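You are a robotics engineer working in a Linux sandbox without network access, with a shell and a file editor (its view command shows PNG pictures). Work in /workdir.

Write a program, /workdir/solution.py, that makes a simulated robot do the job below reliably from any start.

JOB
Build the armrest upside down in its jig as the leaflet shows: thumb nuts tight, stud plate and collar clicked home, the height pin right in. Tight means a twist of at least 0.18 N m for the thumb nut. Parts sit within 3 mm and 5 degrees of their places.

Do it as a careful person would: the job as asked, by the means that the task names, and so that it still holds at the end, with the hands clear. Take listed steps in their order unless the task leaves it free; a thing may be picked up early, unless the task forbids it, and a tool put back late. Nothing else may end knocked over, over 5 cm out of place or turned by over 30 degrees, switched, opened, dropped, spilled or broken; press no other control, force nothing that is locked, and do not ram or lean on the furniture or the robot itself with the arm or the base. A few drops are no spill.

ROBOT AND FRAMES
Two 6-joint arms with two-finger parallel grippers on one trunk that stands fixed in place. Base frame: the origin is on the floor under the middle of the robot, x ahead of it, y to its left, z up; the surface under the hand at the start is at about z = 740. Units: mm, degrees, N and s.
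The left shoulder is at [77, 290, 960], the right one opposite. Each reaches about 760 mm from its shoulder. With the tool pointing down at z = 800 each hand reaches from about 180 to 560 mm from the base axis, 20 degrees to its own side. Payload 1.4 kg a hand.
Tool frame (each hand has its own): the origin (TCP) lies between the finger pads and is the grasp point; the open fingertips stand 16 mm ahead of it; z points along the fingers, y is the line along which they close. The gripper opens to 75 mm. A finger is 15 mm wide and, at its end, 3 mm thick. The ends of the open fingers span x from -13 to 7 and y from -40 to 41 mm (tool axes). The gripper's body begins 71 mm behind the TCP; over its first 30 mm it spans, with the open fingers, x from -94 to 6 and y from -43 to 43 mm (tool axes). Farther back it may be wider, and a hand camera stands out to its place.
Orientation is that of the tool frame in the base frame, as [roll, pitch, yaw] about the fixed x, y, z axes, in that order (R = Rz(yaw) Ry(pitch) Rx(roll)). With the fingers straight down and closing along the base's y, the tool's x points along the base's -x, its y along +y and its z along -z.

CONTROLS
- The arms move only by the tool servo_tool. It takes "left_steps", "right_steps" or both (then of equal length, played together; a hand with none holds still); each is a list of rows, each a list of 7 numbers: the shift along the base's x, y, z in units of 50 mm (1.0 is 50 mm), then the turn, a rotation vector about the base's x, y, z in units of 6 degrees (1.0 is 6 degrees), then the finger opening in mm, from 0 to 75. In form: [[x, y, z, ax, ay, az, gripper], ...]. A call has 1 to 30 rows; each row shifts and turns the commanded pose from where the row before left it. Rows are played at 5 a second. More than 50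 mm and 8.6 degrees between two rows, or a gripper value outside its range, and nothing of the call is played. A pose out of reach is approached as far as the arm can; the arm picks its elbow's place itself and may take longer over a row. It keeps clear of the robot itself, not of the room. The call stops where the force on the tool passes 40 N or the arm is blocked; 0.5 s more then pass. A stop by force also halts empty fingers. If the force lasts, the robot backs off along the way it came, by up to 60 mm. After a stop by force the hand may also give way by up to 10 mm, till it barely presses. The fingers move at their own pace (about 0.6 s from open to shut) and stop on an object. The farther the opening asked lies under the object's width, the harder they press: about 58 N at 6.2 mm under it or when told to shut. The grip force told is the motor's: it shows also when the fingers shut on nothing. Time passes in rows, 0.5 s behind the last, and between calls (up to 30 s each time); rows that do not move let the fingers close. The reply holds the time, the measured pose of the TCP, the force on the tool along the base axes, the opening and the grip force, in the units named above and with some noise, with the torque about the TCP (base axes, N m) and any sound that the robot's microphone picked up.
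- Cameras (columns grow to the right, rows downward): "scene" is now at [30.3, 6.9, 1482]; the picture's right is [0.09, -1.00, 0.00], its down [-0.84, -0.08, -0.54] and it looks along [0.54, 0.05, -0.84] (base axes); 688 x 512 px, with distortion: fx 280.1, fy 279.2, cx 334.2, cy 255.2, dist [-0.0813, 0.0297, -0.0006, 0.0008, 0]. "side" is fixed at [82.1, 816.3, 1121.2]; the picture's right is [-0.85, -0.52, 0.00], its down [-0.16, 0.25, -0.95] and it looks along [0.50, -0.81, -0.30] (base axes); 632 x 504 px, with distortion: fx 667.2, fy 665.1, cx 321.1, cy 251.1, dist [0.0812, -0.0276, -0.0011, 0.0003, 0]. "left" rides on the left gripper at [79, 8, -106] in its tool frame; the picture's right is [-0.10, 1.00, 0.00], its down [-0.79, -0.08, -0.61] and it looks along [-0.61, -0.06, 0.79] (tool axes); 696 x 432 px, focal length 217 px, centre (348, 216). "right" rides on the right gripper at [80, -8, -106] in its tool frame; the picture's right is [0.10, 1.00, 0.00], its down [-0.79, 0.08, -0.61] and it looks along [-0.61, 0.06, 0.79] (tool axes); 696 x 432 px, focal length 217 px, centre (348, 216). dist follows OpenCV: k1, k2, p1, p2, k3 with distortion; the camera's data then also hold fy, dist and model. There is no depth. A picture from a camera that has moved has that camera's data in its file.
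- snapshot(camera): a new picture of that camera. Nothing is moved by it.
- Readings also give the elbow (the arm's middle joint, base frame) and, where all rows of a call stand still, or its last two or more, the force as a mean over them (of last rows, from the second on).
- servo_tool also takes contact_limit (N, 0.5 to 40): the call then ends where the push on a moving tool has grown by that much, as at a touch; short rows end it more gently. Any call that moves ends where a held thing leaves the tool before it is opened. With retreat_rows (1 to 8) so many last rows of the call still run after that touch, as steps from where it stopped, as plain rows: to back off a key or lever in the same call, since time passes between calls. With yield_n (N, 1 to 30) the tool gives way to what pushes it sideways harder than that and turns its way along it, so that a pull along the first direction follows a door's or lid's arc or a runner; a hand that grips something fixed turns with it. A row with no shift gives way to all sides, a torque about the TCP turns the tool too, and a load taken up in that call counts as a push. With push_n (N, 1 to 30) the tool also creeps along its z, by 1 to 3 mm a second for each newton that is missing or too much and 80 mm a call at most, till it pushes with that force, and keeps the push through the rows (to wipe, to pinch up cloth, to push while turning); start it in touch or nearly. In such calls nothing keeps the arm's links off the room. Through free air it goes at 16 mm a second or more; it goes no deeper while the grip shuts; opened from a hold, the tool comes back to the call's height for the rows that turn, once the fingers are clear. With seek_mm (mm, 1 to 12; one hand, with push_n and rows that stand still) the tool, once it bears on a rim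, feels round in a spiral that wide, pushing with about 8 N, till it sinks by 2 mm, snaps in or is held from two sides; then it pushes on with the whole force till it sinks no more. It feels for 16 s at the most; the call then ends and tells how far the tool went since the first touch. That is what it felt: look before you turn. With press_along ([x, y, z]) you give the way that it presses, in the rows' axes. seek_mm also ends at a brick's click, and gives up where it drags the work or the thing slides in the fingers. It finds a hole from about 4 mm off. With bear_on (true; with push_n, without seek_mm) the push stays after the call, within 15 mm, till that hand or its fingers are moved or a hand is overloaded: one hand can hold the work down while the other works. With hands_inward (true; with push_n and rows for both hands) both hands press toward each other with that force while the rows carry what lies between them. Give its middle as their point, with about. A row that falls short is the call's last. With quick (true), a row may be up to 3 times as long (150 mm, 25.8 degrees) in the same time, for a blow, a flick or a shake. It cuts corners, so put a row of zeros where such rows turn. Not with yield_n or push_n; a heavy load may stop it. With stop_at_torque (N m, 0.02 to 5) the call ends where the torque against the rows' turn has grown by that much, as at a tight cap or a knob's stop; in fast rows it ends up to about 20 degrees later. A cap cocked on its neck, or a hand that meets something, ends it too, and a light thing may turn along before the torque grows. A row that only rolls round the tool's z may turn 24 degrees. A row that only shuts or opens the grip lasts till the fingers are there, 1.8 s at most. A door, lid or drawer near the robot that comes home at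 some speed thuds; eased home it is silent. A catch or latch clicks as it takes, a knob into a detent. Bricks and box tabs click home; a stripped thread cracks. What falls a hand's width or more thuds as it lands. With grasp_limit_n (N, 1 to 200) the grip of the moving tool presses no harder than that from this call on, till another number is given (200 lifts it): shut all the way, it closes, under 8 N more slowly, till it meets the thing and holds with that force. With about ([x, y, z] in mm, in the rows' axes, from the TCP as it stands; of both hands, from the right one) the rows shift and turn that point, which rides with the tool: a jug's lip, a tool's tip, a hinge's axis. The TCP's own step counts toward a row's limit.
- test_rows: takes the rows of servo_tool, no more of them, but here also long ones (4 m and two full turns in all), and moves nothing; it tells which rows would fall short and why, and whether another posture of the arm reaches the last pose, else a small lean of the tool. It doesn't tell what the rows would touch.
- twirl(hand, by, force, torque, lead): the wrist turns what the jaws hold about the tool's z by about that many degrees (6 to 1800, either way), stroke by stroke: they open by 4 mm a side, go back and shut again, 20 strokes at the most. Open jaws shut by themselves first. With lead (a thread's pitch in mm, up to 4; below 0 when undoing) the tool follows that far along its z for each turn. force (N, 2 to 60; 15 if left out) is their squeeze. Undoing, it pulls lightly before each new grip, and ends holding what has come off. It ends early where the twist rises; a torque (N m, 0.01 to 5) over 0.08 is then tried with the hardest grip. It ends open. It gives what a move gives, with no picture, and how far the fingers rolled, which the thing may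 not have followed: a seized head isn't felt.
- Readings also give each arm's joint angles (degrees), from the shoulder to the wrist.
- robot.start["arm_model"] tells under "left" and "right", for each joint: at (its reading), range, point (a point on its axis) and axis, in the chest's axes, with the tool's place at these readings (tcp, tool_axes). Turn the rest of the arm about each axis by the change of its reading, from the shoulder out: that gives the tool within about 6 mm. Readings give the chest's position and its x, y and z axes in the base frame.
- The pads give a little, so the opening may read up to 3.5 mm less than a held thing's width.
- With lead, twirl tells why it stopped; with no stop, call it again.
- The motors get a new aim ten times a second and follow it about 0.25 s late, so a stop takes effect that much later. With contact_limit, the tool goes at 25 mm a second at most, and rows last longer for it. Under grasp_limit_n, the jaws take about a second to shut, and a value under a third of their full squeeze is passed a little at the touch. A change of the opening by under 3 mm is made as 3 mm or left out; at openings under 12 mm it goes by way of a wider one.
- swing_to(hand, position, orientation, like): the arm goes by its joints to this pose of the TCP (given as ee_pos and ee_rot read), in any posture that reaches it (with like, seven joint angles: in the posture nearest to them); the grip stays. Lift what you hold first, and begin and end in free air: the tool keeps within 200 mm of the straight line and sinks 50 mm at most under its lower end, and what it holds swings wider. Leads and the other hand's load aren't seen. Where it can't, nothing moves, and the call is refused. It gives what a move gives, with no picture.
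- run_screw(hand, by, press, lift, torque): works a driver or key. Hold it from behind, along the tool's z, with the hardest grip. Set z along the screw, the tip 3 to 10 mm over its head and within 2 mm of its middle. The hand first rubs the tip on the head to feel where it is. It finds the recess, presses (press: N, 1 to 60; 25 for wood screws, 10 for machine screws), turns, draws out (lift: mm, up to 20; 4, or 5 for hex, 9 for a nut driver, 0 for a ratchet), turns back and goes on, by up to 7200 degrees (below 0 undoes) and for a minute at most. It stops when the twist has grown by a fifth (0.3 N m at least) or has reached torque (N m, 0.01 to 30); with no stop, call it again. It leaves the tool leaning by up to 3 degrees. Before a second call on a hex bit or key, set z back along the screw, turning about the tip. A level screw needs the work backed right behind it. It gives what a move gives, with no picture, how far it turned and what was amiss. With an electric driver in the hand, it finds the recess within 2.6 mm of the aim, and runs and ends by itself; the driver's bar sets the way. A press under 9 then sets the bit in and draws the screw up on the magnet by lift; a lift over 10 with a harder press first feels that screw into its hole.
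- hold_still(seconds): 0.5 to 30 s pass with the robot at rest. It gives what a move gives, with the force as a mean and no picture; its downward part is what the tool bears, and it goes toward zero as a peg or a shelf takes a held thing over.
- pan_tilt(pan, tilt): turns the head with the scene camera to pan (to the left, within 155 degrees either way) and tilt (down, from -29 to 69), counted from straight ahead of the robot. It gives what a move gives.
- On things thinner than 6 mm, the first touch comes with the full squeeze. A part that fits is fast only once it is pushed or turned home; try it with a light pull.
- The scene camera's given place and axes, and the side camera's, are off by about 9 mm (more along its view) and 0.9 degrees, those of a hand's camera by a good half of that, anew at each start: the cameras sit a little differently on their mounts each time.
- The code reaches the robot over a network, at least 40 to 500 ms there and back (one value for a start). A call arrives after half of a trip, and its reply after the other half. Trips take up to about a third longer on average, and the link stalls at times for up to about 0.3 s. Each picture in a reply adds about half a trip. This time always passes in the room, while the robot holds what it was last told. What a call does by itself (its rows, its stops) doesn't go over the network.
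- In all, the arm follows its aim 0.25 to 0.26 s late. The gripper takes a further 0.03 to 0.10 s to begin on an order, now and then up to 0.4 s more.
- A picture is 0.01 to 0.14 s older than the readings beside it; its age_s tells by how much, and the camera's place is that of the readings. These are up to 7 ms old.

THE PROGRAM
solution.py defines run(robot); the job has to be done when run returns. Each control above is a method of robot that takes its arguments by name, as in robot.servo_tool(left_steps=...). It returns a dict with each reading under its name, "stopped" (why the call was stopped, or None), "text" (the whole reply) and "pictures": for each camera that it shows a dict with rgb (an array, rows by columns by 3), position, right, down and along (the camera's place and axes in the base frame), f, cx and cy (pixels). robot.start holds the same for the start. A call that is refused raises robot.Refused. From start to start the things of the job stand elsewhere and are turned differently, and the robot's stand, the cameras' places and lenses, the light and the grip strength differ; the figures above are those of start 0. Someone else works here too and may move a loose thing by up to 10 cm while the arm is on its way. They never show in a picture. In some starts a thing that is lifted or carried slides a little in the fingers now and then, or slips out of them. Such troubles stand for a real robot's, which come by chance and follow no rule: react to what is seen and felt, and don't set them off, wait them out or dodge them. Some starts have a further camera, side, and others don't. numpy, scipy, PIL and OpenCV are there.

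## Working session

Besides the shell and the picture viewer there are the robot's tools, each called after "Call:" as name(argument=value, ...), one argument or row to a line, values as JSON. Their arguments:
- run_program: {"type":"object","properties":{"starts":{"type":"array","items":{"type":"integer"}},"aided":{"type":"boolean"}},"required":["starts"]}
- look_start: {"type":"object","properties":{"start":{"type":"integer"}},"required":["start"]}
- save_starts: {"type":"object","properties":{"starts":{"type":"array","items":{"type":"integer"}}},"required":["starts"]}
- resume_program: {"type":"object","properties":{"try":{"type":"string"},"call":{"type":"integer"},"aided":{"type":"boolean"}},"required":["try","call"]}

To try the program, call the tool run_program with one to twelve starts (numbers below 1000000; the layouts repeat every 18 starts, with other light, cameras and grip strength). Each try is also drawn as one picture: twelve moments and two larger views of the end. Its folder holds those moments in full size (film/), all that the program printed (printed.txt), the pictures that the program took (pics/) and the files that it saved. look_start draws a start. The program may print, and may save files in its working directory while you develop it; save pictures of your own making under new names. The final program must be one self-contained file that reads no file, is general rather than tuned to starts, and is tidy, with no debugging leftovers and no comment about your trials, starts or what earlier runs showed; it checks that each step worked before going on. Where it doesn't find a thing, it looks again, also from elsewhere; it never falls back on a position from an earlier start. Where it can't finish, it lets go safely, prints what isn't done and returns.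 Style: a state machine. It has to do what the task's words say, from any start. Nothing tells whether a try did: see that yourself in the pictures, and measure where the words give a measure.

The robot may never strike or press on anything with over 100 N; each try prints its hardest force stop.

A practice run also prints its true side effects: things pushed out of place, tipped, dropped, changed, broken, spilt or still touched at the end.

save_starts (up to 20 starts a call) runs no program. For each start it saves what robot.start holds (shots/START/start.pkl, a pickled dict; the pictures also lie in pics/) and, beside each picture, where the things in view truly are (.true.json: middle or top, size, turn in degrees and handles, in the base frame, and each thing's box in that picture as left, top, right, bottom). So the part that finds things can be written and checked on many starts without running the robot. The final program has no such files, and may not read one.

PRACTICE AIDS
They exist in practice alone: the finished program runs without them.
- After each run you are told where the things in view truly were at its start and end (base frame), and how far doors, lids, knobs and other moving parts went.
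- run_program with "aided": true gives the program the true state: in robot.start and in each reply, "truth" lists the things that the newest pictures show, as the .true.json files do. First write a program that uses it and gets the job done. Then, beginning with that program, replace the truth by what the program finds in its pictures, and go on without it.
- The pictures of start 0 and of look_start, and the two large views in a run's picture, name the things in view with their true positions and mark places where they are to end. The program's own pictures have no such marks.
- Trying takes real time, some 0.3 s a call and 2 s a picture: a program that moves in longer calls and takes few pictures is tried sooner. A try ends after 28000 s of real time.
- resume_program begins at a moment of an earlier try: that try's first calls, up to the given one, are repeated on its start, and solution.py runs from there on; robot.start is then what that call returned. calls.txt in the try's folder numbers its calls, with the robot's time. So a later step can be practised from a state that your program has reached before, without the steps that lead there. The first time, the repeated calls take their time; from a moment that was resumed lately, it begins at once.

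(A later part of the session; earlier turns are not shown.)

```bash
cd /workdir; cat src/75_skills.py
```

```text
# ---------------------------------------------------------------- what a hand does with a part

def shows_there(view, part):
    """Whether a picture bears out the part's pose: True, False, or None if too little of it would show."""
    shown, share = support([view], part.body)
    if share < 0.5 and shown > 40: log('support', part.kind.name, round(shown), round(share, 2))
    return None if shown < 40 else bool(share > 0.33)


def check_around(arm):
    """Makes sure that the last picture shows the loose parts near the hand where they are thought to be."""
    for part in arm.world.lying([arm.held]) if arm.view.quality else ():
        if not part.seated and np.linalg.norm(part.middle - arm.pose[:3, 3]) < 200:
            shown, share = support([arm.view], part.body)
            if shown > 70 and share < 0.3 and find_among([arm.view], part, [part.pose], lambda pose: spread(1, 1)) < 0.4:
                raise Missing(part)


def way_back(arm, tool, opening):
    """The direction in which the open hand best leaves a pose, and how far it goes to be clear."""
    hand, best = Probe.of_hand(arm.side, opening), []
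    distances = np.arange(5, 101, 5.0)
    for way in unit(np.array([Z - tool[:3, 2], -tool[:3, 2], Z, Z - tool[:3, 2] + 0.7 * tool[:3, 0],
                              -tool[:3, 2] - 0.6 * tool[:3, 0], Z - tool[:3, 2] - 0.7 * X])):
        poses = along(way, distances, tool)
        joints, room = arm.reaches(poses)
        free = np.minimum(hand.clearance(poses, arm.world.obstacles(), 13), arm.link_room(joints, 13))
        count = max(1, min(np.argmin(np.r_[(room > 1.5) & (free > -0.5), False]),
                           np.argmax(np.r_[(free > 12) & (distances > 38), True]) + 1))
        best.append((free[count - 1] / 2 + min(count, 6) + 2 * min(free[:count].min(), 4) - count / 20, way, distances[count - 1]))
    return max(best, key=lambda offer: offer[0])[1:]


def withdraw(arm):
    """Takes the empty hand away from what it is near."""
    if arm.free_room(arm.joints[None])[0] < arm.MARGIN:
        way, distance = way_back(arm, arm.pose, arm.gap)
        arm.line(along(way, distance, arm.pose), pace=10)


def rise(arm, height):
    """Raises the hand towards a height, as far as it freely goes."""
    distances = np.arange(10, height - arm.pose[2, 3] + 10, 10)
    offers = [(0, None)]
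    for way in (Z, Z - 0.5 * X, Z - X) if len(distances) else ():
        poses = along(way, distances, arm.pose)
        joints, room = arm.reaches(poses)
        count = np.argmin(np.r_[(room > 2) & (arm.free_room(joints) > 5), False])
        offers.append((count, poses[count - 1]))
    count, pose = max(offers, key=lambda offer: offer[0])
    if count:
        arm.line(pose, pace=20)


def widest(arm, tool, width, but):
    """The opening that leaves most room both to the part and to what stands around it."""
    openings = np.minimum(width + np.array([6, 8, 11, 14, 18]), 75)
    rooms = [min(Probe.of_hand(arm.side, opening).clearance(tool[None], arm.world.obstacles(but), 10)[0], (opening - width) / 2)
             + 0.01 * opening for opening in openings]
    return openings[np.argmax(rooms)]


def steer(arm, goal, loose, within, tries=3, out=None):
    """Looks and corrects until the tool is at a goal that depends on what is seen; most exactly if a way out is given."""
    for _ in range(tries):
        if out is None:
            arm.arrive(goal(), within, 2)
        else:
            arm.land(goal(), out)
        view = arm.look(loose)
        if arm.held:
            follow_hold(arm)
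        for part in loose[:1] if view else ():
            if not part.seated and shows_there(view, part) is False:
                raise Missing(part)
        miss = arm.pose[:3, 3] - goal()[:3, 3]
        log('steer', miss, to_twist(inv(goal()) @ arm.pose)[3:])
        miss -= 0 if out is None else 0.7 * out * (miss @ out)
        if view and max(np.linalg.norm(miss), 1.2 * apart(arm.pose, goal())[1]) < within:
            return True
    return False


def reach_for(arm, part, tool, opening):
    """Brings the open fingers round a part, to the place that a tool pose has on it."""
    way, distance = way_back(arm, tool, opening)
    planned = part.pose
    log('reach', part.kind.name, arm.side, 'open', opening, 'way', way, distance)
    arm.grip(opening)
    arm.travel(arm.aim(along(way, distance, tool))[1])

    def goal(height):
        return lambda: along(way, height, part.kind.twin(part.pose, planned) @ inv(planned) @ tool)

    steer(arm, goal(distance), [part], 6.0, 1)
    check_around(arm)
    if distance > 25:
        steer(arm, goal(20), [part], 2.5, 2)
    steer(arm, goal(8), [part], 1.5, 3, way)
    arm.line(goal(0)(), pace=3)
    if not arm.look([part]) or apart(arm.pose, goal(0)())[0] > 1.8:
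        steer(arm, goal(0), [part], 1.2, 2, way)
    log('at', arm.pose[:3, 3] - goal(0)()[:3, 3])


def take(arm, part, grasp, tool):
    """Grips a part that lies free and measures how it sits in the fingers."""
    width, kind = grasp.widths[0], part.kind
    log('take', kind.name, 'grasp', to_twist(grasp.poses[0]), 'skew', grasp.skews[0])
    opening = widest(arm, tool, width, [part])
    if kind.shape.half.min() < 5:
        room = Probe.of_hand(arm.side, opening).clearance(along(-Z, np.arange(4.0), tool), arm.world.obstacles([part]), 2)
        tool = along(-Z, np.argmax(room < 0.3), tool)
    part.node.cov = part.node.cov + upright_spread(part.pose, 2, 0.05, 0.05, 2)
    reach_for(arm, part, tool, opening)
    arm.grip(0)
    if not (-14 if grasp.skews[0] else -6) < arm.gap - width < 3:
        arm.grip(opening)
        raise Missing(part)
    part.node.pose = arm.pose @ pinched(kind, inv(arm.pose) @ part.pose, width)
    skew = grasp.skews[0]
    part.node.cov = part.node.cov + upright_spread(part.pose, 1.0, 0.05 + skew / 10 + 0.5 * (kind.weight < 0.4), 0.05 + skew / 4, 1 + skew / 4)
    view = arm.look([part])
    hold = inv(view.chain[0].pose if view else arm.pose) @ part.pose
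    arm.held, arm.hold, arm.pinch = part, Node(hold), arm.gap
    arm.shown, moved = hold_in_picture(arm, hold)
    arm.hold = Node(arm.shown if moved else hold)
    log('hold', to_twist(inv(grasp.poses[0]) @ inv(kind.twin(hold, inv(grasp.poses[0])))), 'bias', to_twist(inv(hold) @ arm.shown), moved)


def lift(arm):
    """Raises the held part until it is clear of its neighbours."""
    heights = np.arange(15, 71, 5.0)
    joints, room = arm.reaches(along(Z, heights, arm.pose))
    enough = (room < 3) | (arm.free_room(joints) > arm.MARGIN + 8)
    if arm.line(along(Z, heights[np.argmax(enough | (heights == 70))], arm.pose), pace=8):
        raise Trouble(f"the {arm.held.kind.name} does not come up")
    arm.look()
    follow_hold(arm)


def pinched(kind, hold, width):
    """The hold as the shutting fingers make it: the part square to the pads and midway between them."""
    axes = np.vstack([hold[:3, :3] @ axis for axis, _, _ in kind.pinches])
    axis = axes[np.abs(axes[:, 1]).argmax()]
    if kind.round:
        axis = unit(Y - hold[:3, 2] * hold[1, 2])
    hold = turned_about((0, 0, TIP - 5), turn_onto(axis * np.sign(axis[1]), Y)) @ hold
    half = skin(kind.shape, inv(hold)[None], np.array([width / 2 + 8])).max((1, 2))
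    return shift(y=(half[1] - half[0]) / 2) @ hold if np.isfinite(half).all() else hold


def hold_in_picture(arm, start):
    """Where the last picture shows the held part, and whether that is farther from a pose than errors would explain."""
    (near, near_share), (far, far_share) = arm.hold_seen(start, 1.0, 2.0), arm.hold_seen(start, 5.0, 8.0)
    log('   shares', round(near_share, 2), round(far_share, 2), to_twist(inv(start) @ near), to_twist(inv(start) @ far))
    return (far, True) if far_share > near_share + 0.08 else (near, False)


def follow_hold(arm):
    """Compares the held part with how it last showed, and takes over any change."""
    shown = hold_in_picture(arm, arm.shown)[0]
    moved = [arm.lens.pixels(carry(inv(arm.mount.pose) @ pose, arm.held.kind.shape.cloud)) for pose in (arm.shown, shown)]
    change = np.sqrt(np.mean((moved[1] - moved[0])[arm.lens.inside(moved[0])] ** 2) * 2)
    if change > 0.9:
        log('SLIP', change)
        arm.hold = Node(shown @ inv(arm.shown) @ arm.hold.pose)
        arm.shown = shown


def let_go(arm):
    """Opens the fingers and draws the hand back."""
    part, tool = arm.held, arm.pose
    part.put(tool @ arm.hold.pose, spread(1, 1))
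    arm.held = arm.hold = None
    arm.grip(widest(arm, tool, arm.gap + 2, [part]))
    withdraw(arm)


def find_among(views, part, poses, cov):
    """Fits a part from each of some poses and keeps the one that the pictures bear out best; gives its share."""
    results = []
    for pose in poses:
        part.node.pose, part.node.cov = pose, cov(pose)
        fit = Fit(views, [part.node]).settle()
        shown, share = support(views, part.body)
        results.append(((share - 0.3) * np.sqrt(shown), share * (shown > 40), part.pose, fit.cov + spread(0.1, 0.1)))
    _, share, part.node.pose, part.node.cov = max(results, key=lambda result: result[0])
    return share


def lay_down(arm, pose, down):
    """Sets the held part on the bench at a pose and sees where it has come to lie."""
    part = arm.held

    def goal(height):
        return lambda: along(Z, height, pose) @ inv(arm.hold.pose)

    steer(arm, goal(20), [], 5.0, 1)
    steer(arm, goal(4), [], 2.0, 2)
    arm.press(-Z, 2, 1.6)
    arm.look(pressed=True)
    follow_hold(arm)
    let_go(arm)
    view = arm.look()
    poses = [part.kind.tipped(part.pose, down), part.kind.levelled(part.pose)]
    poses += [along(way, 5, pose) for pose in poses for way in (X, Y, -X, -Y)]
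    share = find_among([view], part, poses, lambda pose: upright_spread(pose, 4, 0.1, 0.1, 6)) if view else 0
    log('laid', round(share, 2), to_twist(part.pose), true_of(part.kind.name))
    if share < 0.55:
        raise Missing(part)


def fingertip_poses(arm, points, way, lean, count=4000):
    """Random poses of the shut hand, leaning from a direction, whose foremost corner is at one of some points."""
    uniform = arm.dice.uniform
    turns = (turn_onto(Z, way) @ rot(Z, uniform(0, 360, count)) @ rot(X, lean * uniform(0, 1, count) ** 0.7)
             @ rot(Z, uniform(0, 360, count)))
    tips = carry(frame(turns), grid((-6, 7), (-3, 3), TIP))
    ahead = tips @ way
    weights = unit(np.exp(ahead - ahead.max(1, keepdims=True))) ** 2
    corner = np.sum(weights[..., None] * tips, 1)
    corner += np.outer(ahead.max(1) - corner @ way, way)
    return frame(turns, points[arm.dice.integers(len(points), size=count)] - corner)


def poke(arms, part, points, way, newtons, travel):
    """Pushes a part along a direction with shut fingertips; returns the arm that did it."""
    offers = []
    for arm in arms:
        tools = fingertip_poses(arm, points, way, 60 if abs(way[2]) > 0.5 else 88)
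        costs, joints = strain(arm, tools)
        costs += (angle_between(tools[:, :3, 2], way) / 35) ** 2 + strain(arm, along(way, -25, tools))[0] / 2
        some = np.argsort(costs)[:min(200, np.isfinite(costs).sum())]
        hand, others = Probe.of_hand(arm.side, 0), arm.world.obstacles([part])
        room = np.min([hand.clearance(along(way, travel, tools[some]), others, 8), arm.link_room(joints[some], 8, alone=True),
                       2 * hand.clearance(along(way, -4, tools[some]), [part.body], 4) - 4], 0)
        offers += [(cost, arm, tool) for cost, tool in zip(costs[some] + cramped(room), tools[some]) if np.isfinite(cost)]
    if not offers:
        raise Trouble(f"no way to push the {part.kind.name}")
    _, arm, tool = min(offers, key=lambda offer: offer[0])
    log('poke', arm.side, to_twist(tool))
    if arm.other.order > 0:
        arm.other.go_home()
    withdraw(arm)
    arm.grip(0)
    arm.travel(arm.aim(along(way, -25, tool))[1])
    steer(arm, lambda: along(way, -25, tool), [], 5.0, 1)
    steer(arm, lambda: along(way, -4, tool), [], 1.5, 2)
    arm.press(way, min(newtons, 6), 1.6 + travel / 12)
    arm.press(way, newtons, 2.6)
    arm.press(way, 1, 1.2)
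    arm.line(along(way, -25, arm.pose), pace=8)
    arm.grip(30)
    return arm


class Insertion:
    """Brings the held part to its seat and works it in."""

    GENTLE, FIRM = 5.0, 27.0

    def __init__(self, arm, seat, release):
        self.arm, self.seat = arm, seat
        self.short = seat.lack(release)
        self.turn = inv(seat.pose) @ along(seat.out, -self.short, release)

    def goal(self, height):
        return lambda: along(self.seat.out, height, self.seat.pose @ self.turn) @ inv(self.arm.hold.pose)

    def lack(self):
        """How far the part still has to go, by a new picture."""
        arm = self.arm
        arm.look(pressed=True)
        follow_hold(arm)
        pose = arm.view.chain[0].pose @ arm.hold.pose
        log('lack', to_twist(inv(self.seat.pose) @ self.seat.kind.twin(pose, self.seat.pose)), true_of(self.seat.kind.name))
        return self.seat.lack(pose)

    def approach(self):
        ahead = self.goal(self.seat.travel + 12)
        self.arm.travel(self.arm.aim(ahead())[1])
        steer(self.arm, ahead, self.seat.guides, 5.0, 1)

    def enter(self):
        """Lines the part up and gets it past the rim; tells whether that worked."""
        arm, seat = self.arm, self.seat
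        hover, depth = self.goal(seat.travel + 3.5), min(seat.travel - max(self.short, seat.snap), 6)
        arm.land(hover(), seat.out)
        steer(arm, hover, seat.guides, 0.9, 4, seat.out)
        arm.land(hover(), seat.out, beyond=3.5 + max(depth, 5))
        for radius in (3, 5.5, 0):
            lack = self.lack()
            if lack < seat.travel - depth / 2 and self.in_line():
                return True
            if radius:
                arm.wiggle(seat.out, radius)
        return False

    def in_line(self):
        """Whether the last picture shows the part square over its seat."""
        return self.seat.holds(self.arm.view.chain[0].pose @ self.arm.hold.pose, self.seat.travel, slack=1.5)

    def back_out(self):
        arm = self.arm
        arm.line(along(self.seat.out, self.seat.travel + 6 - self.seat.lack(arm.pose @ arm.hold.pose), arm.pose), pace=5)

    def sink(self):
        """Brings the part the rest of the way; tells whether it is far enough in to be let go."""
        arm, seat = self.arm, self.seat
        if seat.kind is NUT:
            arm.press(-Z, self.GENTLE, 1.4)
            Strokes(arm, seat, inv(arm.hold.pose), arm.held).begin_thread(self.turn)
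        elif self.short > seat.snap:
            arm.line(self.goal(self.short)(), pace=4, contact_limit=18)
            return self.lack() < self.short + min(4, (seat.travel - self.short) / 2)
        else:
            arm.press(-seat.out, self.GENTLE, 1.4 + seat.travel / 14)
        lack = self.lack()
        if seat.snap or lack > self.short + 2.5 and self.in_line():
            arm.press(-seat.out, self.FIRM if seat.snap else 2.5 * self.GENTLE, 2.4)
            lack = self.lack()
        arm.press(-seat.out, 1, 1.6)
        return lack < max(self.short + 2.5, seat.travel / 3, seat.snap + 2)


class Strokes:
    """How far a hand can circle a stud while it holds the nut by some grasp."""

    OPENING, STEP = 35.0, 5.0

    def __init__(self, arm, seat, grasp, part):
        self.arm, self.seat, self.grasp, self.part = arm, seat, grasp, part
        self.lack = seat.shorts[0]
        spins = np.arange(0, 360, self.STEP)
        tools = np.array([along(Z, lack, seat.pose) @ frame(rot(Z, spins)) @ grasp for lack in (0, self.lack)]).reshape(-1, 4, 4)
        joints, room = arm.reaches(tools)
        some = np.flatnonzero((room > 8) & (np.abs(joints[:, 4]) < 72))
        free = np.zeros(len(tools), bool)
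        free[some] = ((Probe.of_hand(arm.side, self.OPENING).clearance(tools[some], arm.world.obstacles([part]), 5) > 3.5)
                      & (arm.link_room(joints[some], 5, alone=True) > 3.5))
        self.free = free.reshape(2, -1).all(0)
        runs = [0]
        for free in np.tile(self.free, 2):
            runs.append((runs[-1] + 1) * free)
        self.first, self.span = self.STEP * (np.argmax(runs) - 1), self.STEP * (min(max(runs), 23) - 1)

    @classmethod
    def longest(cls, arms, seat, part):
        grasps = [frame(DOWN @ rot(Y, lean), (0, 0, height)) @ shift(z=5 - TIP) for lean in range(-60, 31, 10) for height in (18, 20.5)]
        return max((cls(arm, seat, grasp, part) for arm in arms for grasp in grasps),
                   key=lambda strokes: strokes.span - angle_between(strokes.grasp[:3, 2], -Z) / 2 - 2 * strokes.grasp[2, 3])

    def tool(self, spin):
        return along(Z, self.lack, self.seat.pose) @ frame(rot(Z, spin)) @ self.grasp

    def turn(self, start, end, pace, **options):
        """Circles from one spin to another by so many degrees a row; gives why it stopped and how far it turned."""
        arm = self.arm
        before = arm.pose
        spins = start + (end - start) * eased(int(abs(end - start) / pace) + 2)
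        stopped = arm.play(steps_between(arm.aim(self.tool(spins))[0]), **options)
        return stopped, -to_twist(arm.pose @ inv(before))[5]

    def begin_thread(self, turn):
        """Gives the nut its first turn, so that it stays on the stud."""
        spin = np.degrees(np.arctan2(turn[1, 0], turn[0, 0]))
        ahead = self.free[(round(spin / self.STEP) - np.arange(1, 13)) % len(self.free)]
        self.turn(spin, spin - self.STEP * max(np.argmin(np.r_[ahead, False]), 1), 5, push_n=4, press_along=[0, 0, -1], stop_at_torque=0.3)

    def measure(self):
        """Sees how far the nut still stands over its place."""
        self.part.put(along(Z, self.lack, self.seat.pose), upright_spread(self.seat.pose, 0.4, 0.7, 0.3, 1))
        view = self.arm.look([self.part] + self.seat.guides)
        if view and shows_there(view, self.part) is False:
            raise Missing(self.part)
        self.lack = self.seat.lack(self.part.pose)
        log('nut at', round(self.lack, 2), self.arm.pose[:3, 3] - self.tool(self.first)[:3, 3], true_of('thumb nut'), true_of('arm column'))

    def stroke(self, pace, torque):
        """Grips, turns and opens; tells whether the twist rose to the torque, and how far the nut turned."""
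        arm = self.arm
        arm.grip(0)
        if not 20 < arm.gap < 29:
            arm.grip(self.OPENING)
            raise Missing(self.part)
        stopped, turned = self.turn(self.first, self.first - self.span, pace, push_n=3, press_along=[0, 0, -1], stop_at_torque=torque)
        log('stroke', stopped, turned)
        arm.grip(self.OPENING)
        log('sprung', arm.pose[:3, 3] - self.tool(self.first - turned)[:3, 3])
        self.lack -= turned / 360 * self.PITCH
        arm.line(self.tool(self.first - turned))
        self.turn(self.first - turned, self.first, 8)
        arm.arrive(self.tool(self.first), 1.2, 2)
        self.measure()
        arm.arrive(self.tool(self.first), 1.5, 2)
        return stopped, turned

    PITCH = 1.0
```

```bash
cd /workdir; cat src/80_job.py
```

```text
# ---------------------------------------------------------------- the job

SEARCH_ORDER = [COLUMN, PAD, PLATE, STRIP, NUT, PIN, LINER, COLLAR, BRACKET, SPACER]


class Job:
    """The state machine: each state is a method that returns the next one."""

    PATIENCE = 14  # picks, searches and troubles allowed for one seat
    WORTH_CLEARING = 24

    def __init__(self, robot):
        self.robot = robot
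        self.arms = [Arm(robot, side) for side in SIDES]
        self.arms[0].other, self.arms[1].other = self.arms[::-1]
        self.dice = np.random.default_rng(2)
        self.seats = armrest()
        self.world = self.seat = self.plan = self.arm = self.offers = self.grasp = self.insertion = self.failed = None
        self.efforts = self.misses = self.presses = 0

    def run(self, state):
        while state:
            try:
                state = state()
            except (Trouble, self.robot.Refused) as trouble:
                print(trouble)
                log('TROUBLE', trouble)
                if isinstance(trouble, Missing):
                    trouble.part.lose()
                self.efforts += 1
                self.misses += state == self.pick and not isinstance(trouble, (Missing, Dropped))
                self.failed = state
                state = self.recover if self.efforts < self.PATIENCE else self.give_up
            checkpoint(self, state)

    # ------------------------------------------------ finding things

    def locate(self):
        """Finds the bench with the head's camera, and where the hand cameras sit."""
        for arm in self.arms:
            arm.swing([arm.HOME[arm.side]])
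        for pan, tilt in ((None, None), (0, 55), (-25, 55), (25, 55)):
            if pan is not None:
                self.robot.pan_tilt(pan=pan, tilt=tilt)
            world = find_bench(self.robot.snapshot(camera="scene")["pictures"]["scene"])
            if world:
                break
        else:
            raise Trouble("the jig is not to be seen")
        for arm in self.arms:
            arm.world = world
            if not arm.find_mount() and not arm.find_mount():
                raise Trouble(f"the {arm.side} camera does not show the fingers")
        self.world = world
        return self.search

    def search(self):
        """Looks for the parts whose places are not known: near where they last were, else all over the bench."""
        world = self.world
        for wide in (False, True, True):
            lost = sorted((part for part in world.parts if not part.body), key=lambda part: SEARCH_ORDER.index(part.kind))
            traces = [trace for part in lost for trace in part.traces]
            if not lost or not (wide or traces):
                continue
            spots = open_ground(world)
            if not wide:
                spots = spots[np.linalg.norm(spots[:, None, :2] - np.array(traces)[:, :2, 3], axis=2).min(1) < 135]
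            height = min(115, 15 + 2 * max(part.kind.shape.radius for part in lost))
            for arm in self.arms:
                rise(arm, height + 45)
                if arm.order < 60:
                    arm.grip(75)
            world.doubt(spots, height)
            try:
                views = survey(self.arms, spots, most=18 if wide else 6, distances=(200, 330) if wide else (170, 280))
            finally:
                world.unknown = []
            near = np.linalg.norm(spots[:, :2], axis=1).min() < 60
            finder = Finder(views, spots, self.dice, [seat.top for seat in self.seats[:4] if seat.part and near])
            for part in lost:
                hints = [seat.pose for seat in self.seats if seat.kind is part.kind and not seat.part]
                finder.find(part, 6.5 if wide else 5.5, hints + [part.kind.levelled(trace) for trace in part.traces])
                part.traces = []
        return self.choose

    # ------------------------------------------------ the next part

    def choose(self):
        """Takes up the next seat of the leaflet and plans how to fill it."""
        seat = next((seat for seat in self.seats if not seat.part), None)
        if seat is not self.seat:
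            self.seat, self.efforts, self.misses, self.presses = seat, 0, 0, 0
        if not seat:
            return self.review
        self.efforts += 1
        if self.efforts >= self.PATIENCE:
            return self.give_up
        parts = [part for part in self.world.lying() if part.kind is seat.kind and not part.seated]
        if not parts or any(part.traces for part in self.world.parts):
            return self.search
        for part in parts:
            if seat.holds(part.pose, seat.travel - 3) and self.presses < 3:
                self.plan = Plan(self.world, self.arms, part, seat)
                self.arm = self.arm or self.arms[0]
                return self.confirm
        self.offers = sorted((pick for part in parts for pick in Plan(self.world, self.arms, part, seat).picks()),
                             key=lambda pick: pick.cost)
        hindered = not self.offers or self.offers[0].cost > self.WORTH_CLEARING or self.in_the_way(self.offers[0].plan.part)
        return self.clear if hindered else self.pick

    def in_the_way(self, part):
        """A loose part that lies on this one, or where this one has to go."""
        load, seat = Probe.of_shape(part.kind.shape), self.seat
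        lifted, entering = along(Z, np.arange(4, 41, 4), part.pose), along(seat.out, np.arange(0, seat.travel + 13, 4), seat.pose)
        for other in self.world.lying([part]):
            if not other.seated and (load.clearance(lifted, [other.body]).min() < -1 or load.clearance(entering, [other.body]).min() < 8):
                return other
        return None

    def clear(self):
        """Plans to move away what hinders the next part most."""
        world, seat = self.world, self.seat
        parts = [part for part in world.lying() if part.kind is seat.kind and not part.seated]
        part = self.offers[0].plan.part if self.offers else parts[self.efforts % len(parts)]
        least = self.offers[0].cost - 6 if self.offers else np.inf
        blocker = self.in_the_way(part)
        for other in () if blocker else world.lying([part]):
            if not other.seated and other.kind.shape.height(carry(inv(other.pose), [part.middle, seat.pose[:3, 3]]), 200).min() < 70 + part.kind.shape.radius:
                body, other.body = other.body, None
                cost = min([np.inf] + [pick.cost for pick in Plan(world, self.arms, part, seat).picks()])
                other.body = body
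                if cost < least:
                    least, blocker = cost, other
        if blocker:
            around = Body(Shape([prism(circle(part.kind.shape.radius + 30, *part.middle[:2], 8), 0, 60)], step=100), [])
            self.offers = Plan(world, self.arms, blocker, keep_off=[around]).picks() or self.offers
            log('blocker', blocker.kind.name)
        if not self.offers:
            raise Trouble(f"no way to take the {seat.kind.name}")
        return self.pick

    def pick(self):
        self.plan, cost, self.arm, self.grasp, tool = self.offers[min(self.misses, len(self.offers) - 1)]
        log('pick cost', cost)
        self.arm.other.go_home()
        take(self.arm, self.plan.part, self.grasp, tool)
        lift(self.arm)
        return self.deliver

    def deliver(self):
        """Carries the held part to its seat, if the hand can get there as it now holds it."""
        arm = self.arm
        for grasp in (Grasps([inv(arm.hold.pose)], self.grasp.widths, [0], [0]), self.grasp):
            costs, poses = self.plan.seating(arm, grasp)
            if np.isfinite(costs.min()) and apart(arm.held.kind.twin(arm.hold.pose, inv(grasp.poses[0])), inv(grasp.poses[0]))[1] < 6:
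                if arm.held.kind is NUT:
                    first = Tightening.strokes(arm, self.seat, grasp, self.seat.shorts[0])[0]
                    poses = [along(Z, self.seat.shorts[0], self.seat.pose) @ frame(rot(Z, first[0]))]
                    costs = np.zeros(1)
                self.insertion = Insertion(arm, self.seat, poses[costs.argmin()])
                self.insertion.approach()
                return self.thread if arm.held.kind is NUT else self.insert
        return self.lay

    def lay(self):
        """Lays the held part where it can be taken better, or where it is out of the way."""
        arm, plan, part = self.arm, self.plan, self.arm.held
        grasp = Grasps([inv(arm.hold.pose)], self.grasp.widths, [0], [0])
        costs, leans = plan.laying(arm, grasp)
        bodies = self.world.obstacles([part])
        for k in np.argsort(costs, axis=None)[:min(np.isfinite(costs).sum(), 60)]:
            rest, stand, _ = np.unravel_index(k, costs.shape)
            pose = plan.places.stands[stand] @ leans[rest, 0]
            poses = along(Z, np.array([1.0, 20]), pose)
            if np.isfinite(holding(arm, poses, grasp, bodies)).all():
                try:
                    way = arm.route(arm.aim(poses[1] @ grasp.poses[0])[1])
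                except Trouble:
                    continue
                log('lay', costs.ravel()[k], to_twist(pose))
                arm.swing(way)
                lay_down(arm, pose, -plan.places.rests[rest, 2, :3])
                return self.choose
        raise Trouble(f"no place to lay the {part.kind.name} down")

    # ------------------------------------------------ putting it in

    def insert(self):
        arm, insertion = self.arm, self.insertion
        for _ in range(4):
            if insertion.enter():
                break
            arm.press(-self.seat.out, 1, 1)
        else:
            raise Trouble(f"the {self.seat.kind.name} does not find its seat")
        insertion.sink()
        let_go(arm)
        self.presses = 0
        return self.confirm

    def thread(self):
        return None

    def confirm(self):
        """Looks whether the part sits in its place; it may need a push, or lie beside it."""
        arm, seat, part = self.arm, self.seat, self.plan.part
        views = []
        for _ in range(2):
            views += filter(None, [inspect(arm, part, views) if views else arm.look()])
            poses = [part.pose] + list(along(seat.out, np.arange(0, max(seat.lack(part.pose), 0) + 4, 3), part.kind.twin(seat.pose, part.pose)))
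            share = find_among(views, part, poses, lambda pose: spread(1.2, 1.2))
            log('confirm', part.kind.name, round(share, 2), to_twist(inv(seat.pose) @ part.kind.twin(part.pose, seat.pose)), true_of(part.kind.name))
            if share > 0.5 and seat.holds(part.pose, 2.2):
                seat.fill(part)
                print(f"the {part.kind.name} is in its place")
                return self.choose
        if share < 0.45:
            raise Missing(part)
        return self.push if seat.holds(part.pose, seat.travel - 3) and self.presses < 3 else self.choose

    def push(self):
        """Presses a part home that stands proud of its seat."""
        seat, part = self.seat, self.plan.part
        self.presses += 1
        self.arm = poke(self.arms, part, carry(part.pose, part.kind.presses), -seat.out,
                        Insertion.FIRM if seat.snap else 8 * self.presses, seat.lack(part.pose))
        return self.confirm

    def review(self):
        return None

    # ------------------------------------------------ when things go wrong

    def recover(self):
        """Gets the hands clear after a trouble, and looks at what may have caused it."""
        if not self.world:
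            return self.locate
        for arm in self.arms:
            if arm.held:
                if self.plan.seat and self.seat.holds(arm.pose @ arm.hold.pose, self.seat.travel + 5):
                    arm.line(along(self.seat.out, self.seat.travel + 12 - self.seat.lack(arm.pose @ arm.hold.pose), arm.pose), pace=6)
                lift(arm)
                return self.deliver if self.failed == self.pick or self.efforts % 2 and self.failed == self.deliver else self.lay
            withdraw(arm)
        if self.arm and self.arm.look():
            check_around(self.arm)
        return self.choose

    def give_up(self):
        """Sets down what is held, takes the hands away and tells what is not done."""
        for arm in self.arms if self.world else ():
            try:
                if arm.held:
                    arm.press(-Z, 3, 6)
                    let_go(arm)
                withdraw(arm)
                arm.go_home()
            except (Trouble, self.robot.Refused) as trouble:
                print(trouble)
        print("not done:", ", ".join(seat.kind.name for seat in self.seats if not seat.part))


def run(robot):
    job = Job(robot)
    job.run(job.locate)
```

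```bash
cd /workdir; cat src/62_detect.py; cat solution.py; cat tmp/k.sh tmp/l.sh; ls runs | tail -12; ls start0/pics
```

```text
# ---------------------------------------------------------------- finding parts in pictures

class Aspects:
    """A few edge samples of a shape for each direction from which it may be seen."""

    WAYS = unit(np.c_[np.sqrt(1 - np.linspace(-0.995, 0.995, 140)[:, None] ** 2)
                      * rot(Z, np.arange(140) * 137.508)[:, :2, 0], np.linspace(-0.995, 0.995, 140)])
    known = {}

    def __init__(self, shape, count=48):
        picks, self.lengths = [], np.zeros(len(self.WAYS))
        for k, way in enumerate(self.WAYS):
            eye = shape.centre + max(260, 3 * shape.radius) * way
            index = shape.facing(eye)
            index = index[~shape.hides(shape.points[index], eye)]
            outer = (shape.side_a[index] @ way) * (shape.side_b[index] @ way) < 0
            drawn = np.cumsum(shape.length[index] * np.linalg.norm(np.cross(shape.tangent[index], way), axis=1) * (1 + outer) / 2)
            picks.append(index[np.searchsorted(drawn, (np.arange(count) + 0.5) / count * drawn[-1])])
            self.lengths[k] = drawn[-1]
        self.points = np.swapaxes(shape.points[picks], 1, 2).astype(np.float32)
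        self.tangents = np.swapaxes(shape.tangent[picks], 1, 2).astype(np.float32)

    @classmethod
    def of(cls, shape):
        if shape not in cls.known:
            cls.known[shape] = cls(shape)
        return cls.known[shape]


def silhouette(view, bodies):
    """The pixels that some bodies cover."""
    mask, back = np.zeros(view.size[::-1], np.uint8), inv(view.pose)
    for body in bodies:
        for solid in body.shape.solids:
            seen = carry(back @ body.pose, solid.points)
            if seen[:, 2].min() < 15 < seen[:, 2].max():
                front, behind = seen[seen[:, 2] > 15], seen[seen[:, 2] <= 15, None]
                cuts = behind + (front - behind) * (15 - behind[..., 2:]) / (front - behind)[..., 2:]
                seen = np.vstack([front, cuts.reshape(-1, 3)])
            if seen[:, 2].max() > 15:
                cv2.fillConvexPoly(mask, cv2.convexHull(np.rint(view.pixels(seen)).astype(np.int32)), 1)
    return mask


def materials_in(view):
    """For each material the pixels that may show it, judged against the colour of the boards."""
    colour = log_colour(view.smooth)
    wood = silhouette(view, [body for body in view.bodies if body.shape is BENCH]) > silhouette(
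        view, [body for body in view.bodies if body.shape not in (BENCH, RESTS, STAND)])
    usual = np.median(colour[wood], 0) if wood.sum() > 1500 else np.median(colour[:150], (0, 1)) + [0.05, -0.15, -0.3]
    red, green, blue = np.moveaxis(colour - usual, 2, 0)
    light, warmth, tint = (red + green + blue) / 3, red - blue, green - (red + blue) / 2
    neutral = (warmth > -0.6) & (np.abs(tint) < 0.2)
    return {"blue": warmth < -0.6, "red": (warmth > 0.3) & (tint < -0.22), "yellow": (warmth > 0.45) & (tint > 0.14),
            "black": neutral & (light < -0.5) & (warmth < 0.05), "white": neutral & (warmth < -0.08) & (light > -0.5),
            "grey": neutral & (warmth < -0.18), "metal": neutral & (warmth < -0.06)}


class Evidence:
    """Maps of one picture that tell quickly how well a part would fit at many poses."""

    BINS, WIDTHS = 8, (3.0, 1.3)

    def __init__(self, view):
        self.view, self.back = view, inv(view.pose)
        grey = view.smooth.mean(2, keepdims=True)
        mixed = np.concatenate([grey, 0.8 * (view.smooth - grey)], 2)
        du, dv = (cv2.Sobel(mixed, -1, *order, scale=1 / 8) for order in ((1, 0), (0, 1)))
        uu, vv, uv = (cv2.GaussianBlur(np.sum(a * b, 2), (0, 0), 0.6) for a, b in ((du, du), (dv, dv), (du, dv)))
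        slope, angle = np.hypot(uu - vv, 2 * uv) ** 0.5, np.arctan2(2 * uv, uu - vv) / 2
        pixels = np.dstack(np.meshgrid(*map(np.arange, view.size))).astype(np.float32)
        step = np.dstack([np.cos(angle), np.sin(angle)])
        ridge = slope >= np.maximum(*(cv2.remap(slope, pixels + k * step, None, cv2.INTER_LINEAR) for k in (1, -1)))
        ratio = (slope / (1 + 0.02 * cv2.erode(grey, np.ones((3, 3))))) ** 2
        strength = ridge * ratio / (ratio + 3)
        for body in view.bodies:
            if body.shape is BENCH:
                for u, v in np.rint(view.project(BENCH.points[view.outline(body, 1.0)[0]])).astype(int):
                    strength[v - 1:v + 2, u - 1:u + 2] *= 0.5
        self.edges = np.zeros((len(self.WIDTHS), self.BINS) + slope.shape, np.int8)
        for k in range(self.BINS):
            along = (strength * np.maximum(np.cos(2 * (angle - np.pi * k / self.BINS)), 0) ** 2).astype(np.float32)
            for level, width in enumerate(self.WIDTHS):
                near = np.minimum(cv2.GaussianBlur(along, (0, 0), width) * width * 2.5, 1)
                self.edges[level, k] = 100 * (near - 0.7 * cv2.blur(near, (25, 25)) - 0.1)
        self.busy = np.minimum(cv2.GaussianBlur((strength ** 2).astype(np.float32), (0, 0), 1.8) * 4.5, 1)
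        self.busy = np.rint(100 * (self.busy - 0.4 * cv2.blur(self.busy, (25, 25)))).astype(np.int8)
        self.materials = materials_in(view)
        self.beside = {name: cv2.dilate(shown.astype(np.uint8), np.ones((5, 5))) > 0 for name, shown in self.materials.items()}
        self.open = np.zeros(slope.shape, bool)
        self.open[2:-2, 2:-2] = True
        self.cover([body for body in view.bodies if body.shape not in (BENCH, RESTS, STAND)])

    def cover(self, bodies):
        """Leaves out what these bodies explain."""
        self.open &= cv2.dilate(silhouette(self.view, bodies), np.ones((5, 5))) == 0
        self.edges *= self.open

    def index(self, seen):
        """Flat pixel numbers of points (n, 3, m) in the camera's axes."""
        view, depth = self.view, np.maximum(seen[:, 2], 1)
        u, v = (np.clip(seen[:, k] / depth * np.float32(view.focal[k]) + np.float32(view.middle[k] + 0.5), 0, view.size[k] - 1)
                .astype(np.int32) for k in (0, 1))
        return v * np.int32(view.size[0]) + u

    def score(self, shape, poses, level, material=None):
        """Pixels of outline that lie on edges, less those that do not."""
        aspects, score = Aspects.of(shape), np.zeros(len(poses))
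        middles = carry(self.back, poses[:, :3, :3] @ shape.centre + poses[:, :3, 3])
        scale = self.view.focal[0] / np.linalg.norm(middles, axis=1)
        some = np.flatnonzero((middles[:, 2] > 30) & (scale * shape.radius ** 0.25 > 0.9)
                              & self.view.inside(self.view.pixels(middles), -shape.radius / 2))
        local = (self.back @ poses[some]).astype(np.float32)
        turn = local[:, :3, :3]
        way = np.argmax(-np.einsum("nk,nkj->nj", middles[some], turn) @ aspects.WAYS.T, 1)
        seen = turn @ aspects.points[way] + local[:, :3, 3:]
        along = turn @ aspects.tangents[way]
        du, dv = (along[:, k] * seen[:, 2] - along[:, 2] * seen[:, k] for k in (0, 1))
        bins = np.rint(np.arctan2(du, -dv) * np.float32(self.BINS / np.pi)).astype(np.int32) % self.BINS
        pixels = self.index(seen)
        votes = self.edges[level].take(bins * self.open.size + pixels)
        if material:
            votes = np.where(self.beside[material].take(pixels), votes, np.minimum(votes, votes // 4))
        score[some] = votes.mean(1) / 100 * aspects.lengths[way] * np.minimum(scale[some], 1.3)
        return score


def evolve(poses, rate, shape, dice, rounds=((6, 0), (4, 0), (3, 0), (2, 0), (1.5, 1), (1, 1)), keep=120, young=10):
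    """Improves the best of many poses by random changes; returns unlike ones, the best first."""
    marks = shape.centre + 0.6 * shape.radius * np.eye(3)
    for mm, level in rounds:
        score = rate(poses, level)
        order = np.argsort(-score)[:40 * keep]
        order = order[thinned(carry(poses[order], marks).reshape(-1, 9), 3 * mm + 0.3 * shape.radius)[:keep]]
        best = poses[order]
        count = (young * 3 / (1 + 6 * np.arange(len(best)) / keep)).astype(int)
        middles = np.repeat(best @ shift(*shape.centre), count, 0)
        twists = dice.standard_normal((len(middles), 6)) * mm * dice.uniform(0.3, 1, (len(middles), 1))
        twists[:, 3:] *= 70 / shape.radius
        twists[::2, 2:5] = 0
        places = frame(place=middles[:, :3, 3])
        poses = np.concatenate([best, places @ from_twist(twists) @ inv(places) @ middles @ shift(*-shape.centre)])
    score = rate(poses, rounds[-1][1])
    order = np.argsort(-score)
    return poses[order], score[order]


def lying_turns(kind, dice):
    """Sets of turns in which a part may lie: on each of its rests, level or leaning, facing every way."""
    step = min(230 / kind.shape.radius, 15)
    for down in kind.rests:
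        upright = abs(down[2]) > 0.99
        yaws = np.arange(0, 360 / (len(kind.symmetries) if upright else 1), step)
        level = rot(Z, yaws) @ turn_onto(down, -Z)
        yield level
        for lean in (4, 8, 12, 16, 22) if kind is BRACKET else (400 / kind.shape.radius,):
            yaws = dice.uniform(0, 360, max(len(level), 24))
            leans = from_twist(dice.normal(size=(len(yaws), 6)) * [0, 0, 0, lean, lean, 0])[:, :3, :3]
            yield leans @ rot(Z, yaws) @ level[0]


class Finder:
    """Finds parts in a set of pictures of some stretch of the bench."""

    CELL, LAYERS = 4.0, 20

    def __init__(self, views, spots, dice, floors=()):
        self.views, self.dice, self.floors = views, dice, (0, BOARD) + tuple(floors)
        self.maps = [Evidence(view) for view in views]
        self.low = spots.min(0)[:2] - 110
        xs, ys = (np.arange(a, b + 110, self.CELL) for a, b in zip(self.low, spots.max(0)))
        self.cells = (len(xs), len(ys), self.LAYERS)
        voxels = grid(xs, ys, np.arange(self.LAYERS) * self.CELL).astype(np.float32)
        self.ground = np.zeros(self.cells[:2], np.uint8)
        self.ground[tuple(np.rint((spots[:, :2] - self.low) / self.CELL).astype(int).T)] = 1
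        self.ground = cv2.dilate(self.ground, np.ones((9, 9))) > 0
        self.sights = []
        for evidence in self.maps:
            seen = voxels @ evidence.back[:3, :3].T.astype(np.float32) + evidence.back[:3, 3].astype(np.float32)
            near = np.flatnonzero((seen[:, 2] > 30) & (np.einsum("nk,nk->n", seen, seen) < 430 ** 2))
            pixels = evidence.index(seen[near].T[None])[0]
            shown = evidence.open.ravel()[pixels]
            self.sights.append((near[shown].astype(np.int32), pixels[shown]))

    def edges_in_space(self, material):
        """For each cell of space, how well the pictures agree on an edge of this material."""
        total, count = np.zeros((2, np.prod(self.cells)), np.float32)
        for evidence, (cells, pixels) in zip(self.maps, self.sights):
            total[cells] += (evidence.busy * evidence.beside[material] * evidence.open).take(pixels)
            count[cells] += evidence.open.take(pixels)
        volume = (total / (count + 1)).reshape(self.cells)
        volume[..., -1] = 0
        return volume

    def guesses(self, kind):
        """Poses on the table or a board at which many of the part's edges meet edges in space."""
        shape, volume = kind.shape, self.edges_in_space(kind.material)
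        most = cv2.blur(volume.max(2), (max(3, int(shape.radius / 5)),) * 2) * self.ground
        cells = np.c_[np.unravel_index(np.argsort(-most.ravel())[:min(8000, self.ground.sum())], most.shape)]
        volume = np.pad(volume, ((32, 32), (32, 32), (0, 0)))
        strides = np.array(volume.strides) // volume.itemsize
        numbers, aspects, poses = (cells + 32) @ strides[:2], Aspects.of(shape), []
        for turns in lying_turns(kind, self.dice):
            each = min(4 + 1500 // len(turns), len(cells) - 1)
            for turn, bottom in zip(turns, lowest(shape, turns)):
                points = aspects.points[np.argmax(aspects.WAYS @ turn[2]), :, ::2].T @ turn.T
                for height in self.floors + (2 * BOARD,) * (kind in (STRIP, PIN)):
                    origin = np.r_[-(turn @ shape.centre)[:2], height - bottom]
                    steps = np.rint((points + origin) / self.CELL).astype(int)
                    steps[:, 2] = np.clip(steps[:, 2], 0, self.LAYERS - 1)
                    best = np.argpartition(-volume.take(numbers + (steps @ strides)[:, None]).sum(0), each)[:each]
                    poses.append(frame(turn, np.c_[self.low + self.CELL * cells[best], np.zeros(each)] + origin))
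        return np.concatenate(poses)

    def likeness(self, part):
        """The share of the part's pixels that have its colour."""
        right = total = 0
        for evidence in self.maps:
            covered = (silhouette(evidence.view, [part.body]) > 0) & evidence.open
            right, total = right + np.sum(evidence.materials[part.kind.material] & covered), total + covered.sum()
        return right / max(total, 1)

    def judge(self, part, pose, cov):
        """Fits the part from a pose; gives the merit of the result, and the result."""
        part.put(pose, cov)
        views = [copy.copy(view) for view in self.views]
        for view in views:
            view.bodies = view.bodies + [part.body]
        fit = Fit(views, [part.node]).settle()
        shown, share = support(views, part.body)
        merit = (share - 0.3) * np.sqrt(shown) if share > 0.42 and self.likeness(part) > 0.35 else 0
        return merit, part.pose, fit.cov + spread(0.3, 0.3)

    def find(self, part, least, hints=()):
        """Looks for one part and tells whether it was found."""
        kind, shape = part.kind, part.kind.shape

        def rate(poses, level):
            return sum(evidence.score(shape, poses, level, kind.material) for evidence in self.maps)

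        poses, scores = evolve(np.concatenate([self.guesses(kind), np.reshape(hints, (-1, 4, 4))]), rate, shape, self.dice)
        poses, results = kind.face_up(poses[scores > 0.5 * scores[0]]), [(0, None, None)]
        while len(poses) and len(results) < 6:
            results.append(self.judge(part, poses[0], spread(2, 3)))
            level = kind.levelled(part.pose)
            if kind.differences(level, part.pose) < 9:
                merit, *rest = self.judge(part, level, upright_spread(level, 2, 0.3, 0.3, 3))
                results.append((1.08 * merit, *rest))
            poses = poses[kind.differences(poses, poses[0]) > 10]
        merit, pose, cov = max(results, key=lambda result: result[0])
        log('find', kind.name, round(merit, 1), None if pose is None else to_twist(pose))
        if merit < least:
            part.body = None
            return False
        part.put(*kind.settled(pose, cov))
        for evidence in self.maps:
            evidence.view.bodies.append(part.body)
            evidence.cover([part.body])
        return True
import sys; sys.path.insert(0,'/workdir/dev')
from devrun import *
def run(robot):
    robot=begin(robot)
    job,state=restore(robot,'/workdir/runs/021_start13/cp/0212_*')
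    arm=job.arm; ins=job.insertion; seat=job.seat
    def hover(off,n=2):
        goal=lambda: frame(place=off)@ins.goal(seat.travel+2.5)()
        for k in range(n):
            arm.land(goal(),Z,1 if k==0 else .8); arm.look(); log('E land',(arm.view.chain[0].pose@inv(goal()))[:3,3] if 0 else arm.view.chain[0].pose[:3,3]-goal()[:3,3])
    hover([0,0,0],3)
    for mode in ('seek4','seek8','wiggle'):
      for off in ([2.2,0,0],[0,2.2,0],[-3.5,0,0],[0,-3.5,0]):
        hover(np.array(off,float))
        if mode=='wiggle':
            arm.press(-Z,3,1)
            t=np.arange(29); r=np.minimum(1.5+t*.3,7)*(t<28); pts=np.c_[r*np.cos(t*np.pi/3),r*np.sin(t*np.pi/3),0*t]
            arm.play(np.c_[np.diff(np.vstack([[0,0,0],pts]),axis=0),np.zeros((29,3))],push_n=3,press_along=[0,0,-1])
        else:
            arm.press(-Z,3,1); arm.press(-Z,8,1,seek_mm=int(mode[4:]))
        txt=arm.reply['text'].split('\n')[-1]
        log('R',mode,off,round(ins.lack(),1),txt[:150])
        arm.press(-Z,1,1)
        arm.line(along(Z,seat.travel+6-seat.lack(arm.pose@arm.hold.pose),arm.pose),pace=6)
#!/bin/bash
# k.sh RUN [from] [to] [pattern to drop]: log without looks/shares/plain servo lines
/workdir/tmp/l.sh $1 ${2:-0} ${3:-99999} | grep -vE "${4:-look (left|right)|shares|servo [lr] [0-9]+ \[[^]]*\] g [0-9.]+ -> .*[0-9] *$}"
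#!/bin/bash
# l.sh RUN [from] [to]: compact log
awk -v a=${2:-0} -v b=${3:-99999} '{n=substr($0,2,4)+0} n>=a&&n<=b' /workdir/runs/$1*/log.txt | sed -E 's/ +/ /g; s/\[ /[/g; s/ \]/]/g; s/stops so far[^|]*//; s/\. / /g; s/\.\]/]/g; s/; the commanded pose now.*//; s/ sd \[.*//' | cut -c1-${W:-200}
014_start14
015_start14
016_start14
017_start14
018_start14
019_start14
020_start14
021_start12
021_start13
022_start13
023_start13
024_start13
000_left.json
000_left.png
000_right.json
000_right.png
000_scene.json
000_scene.png
000_side.json
000_side.png
```

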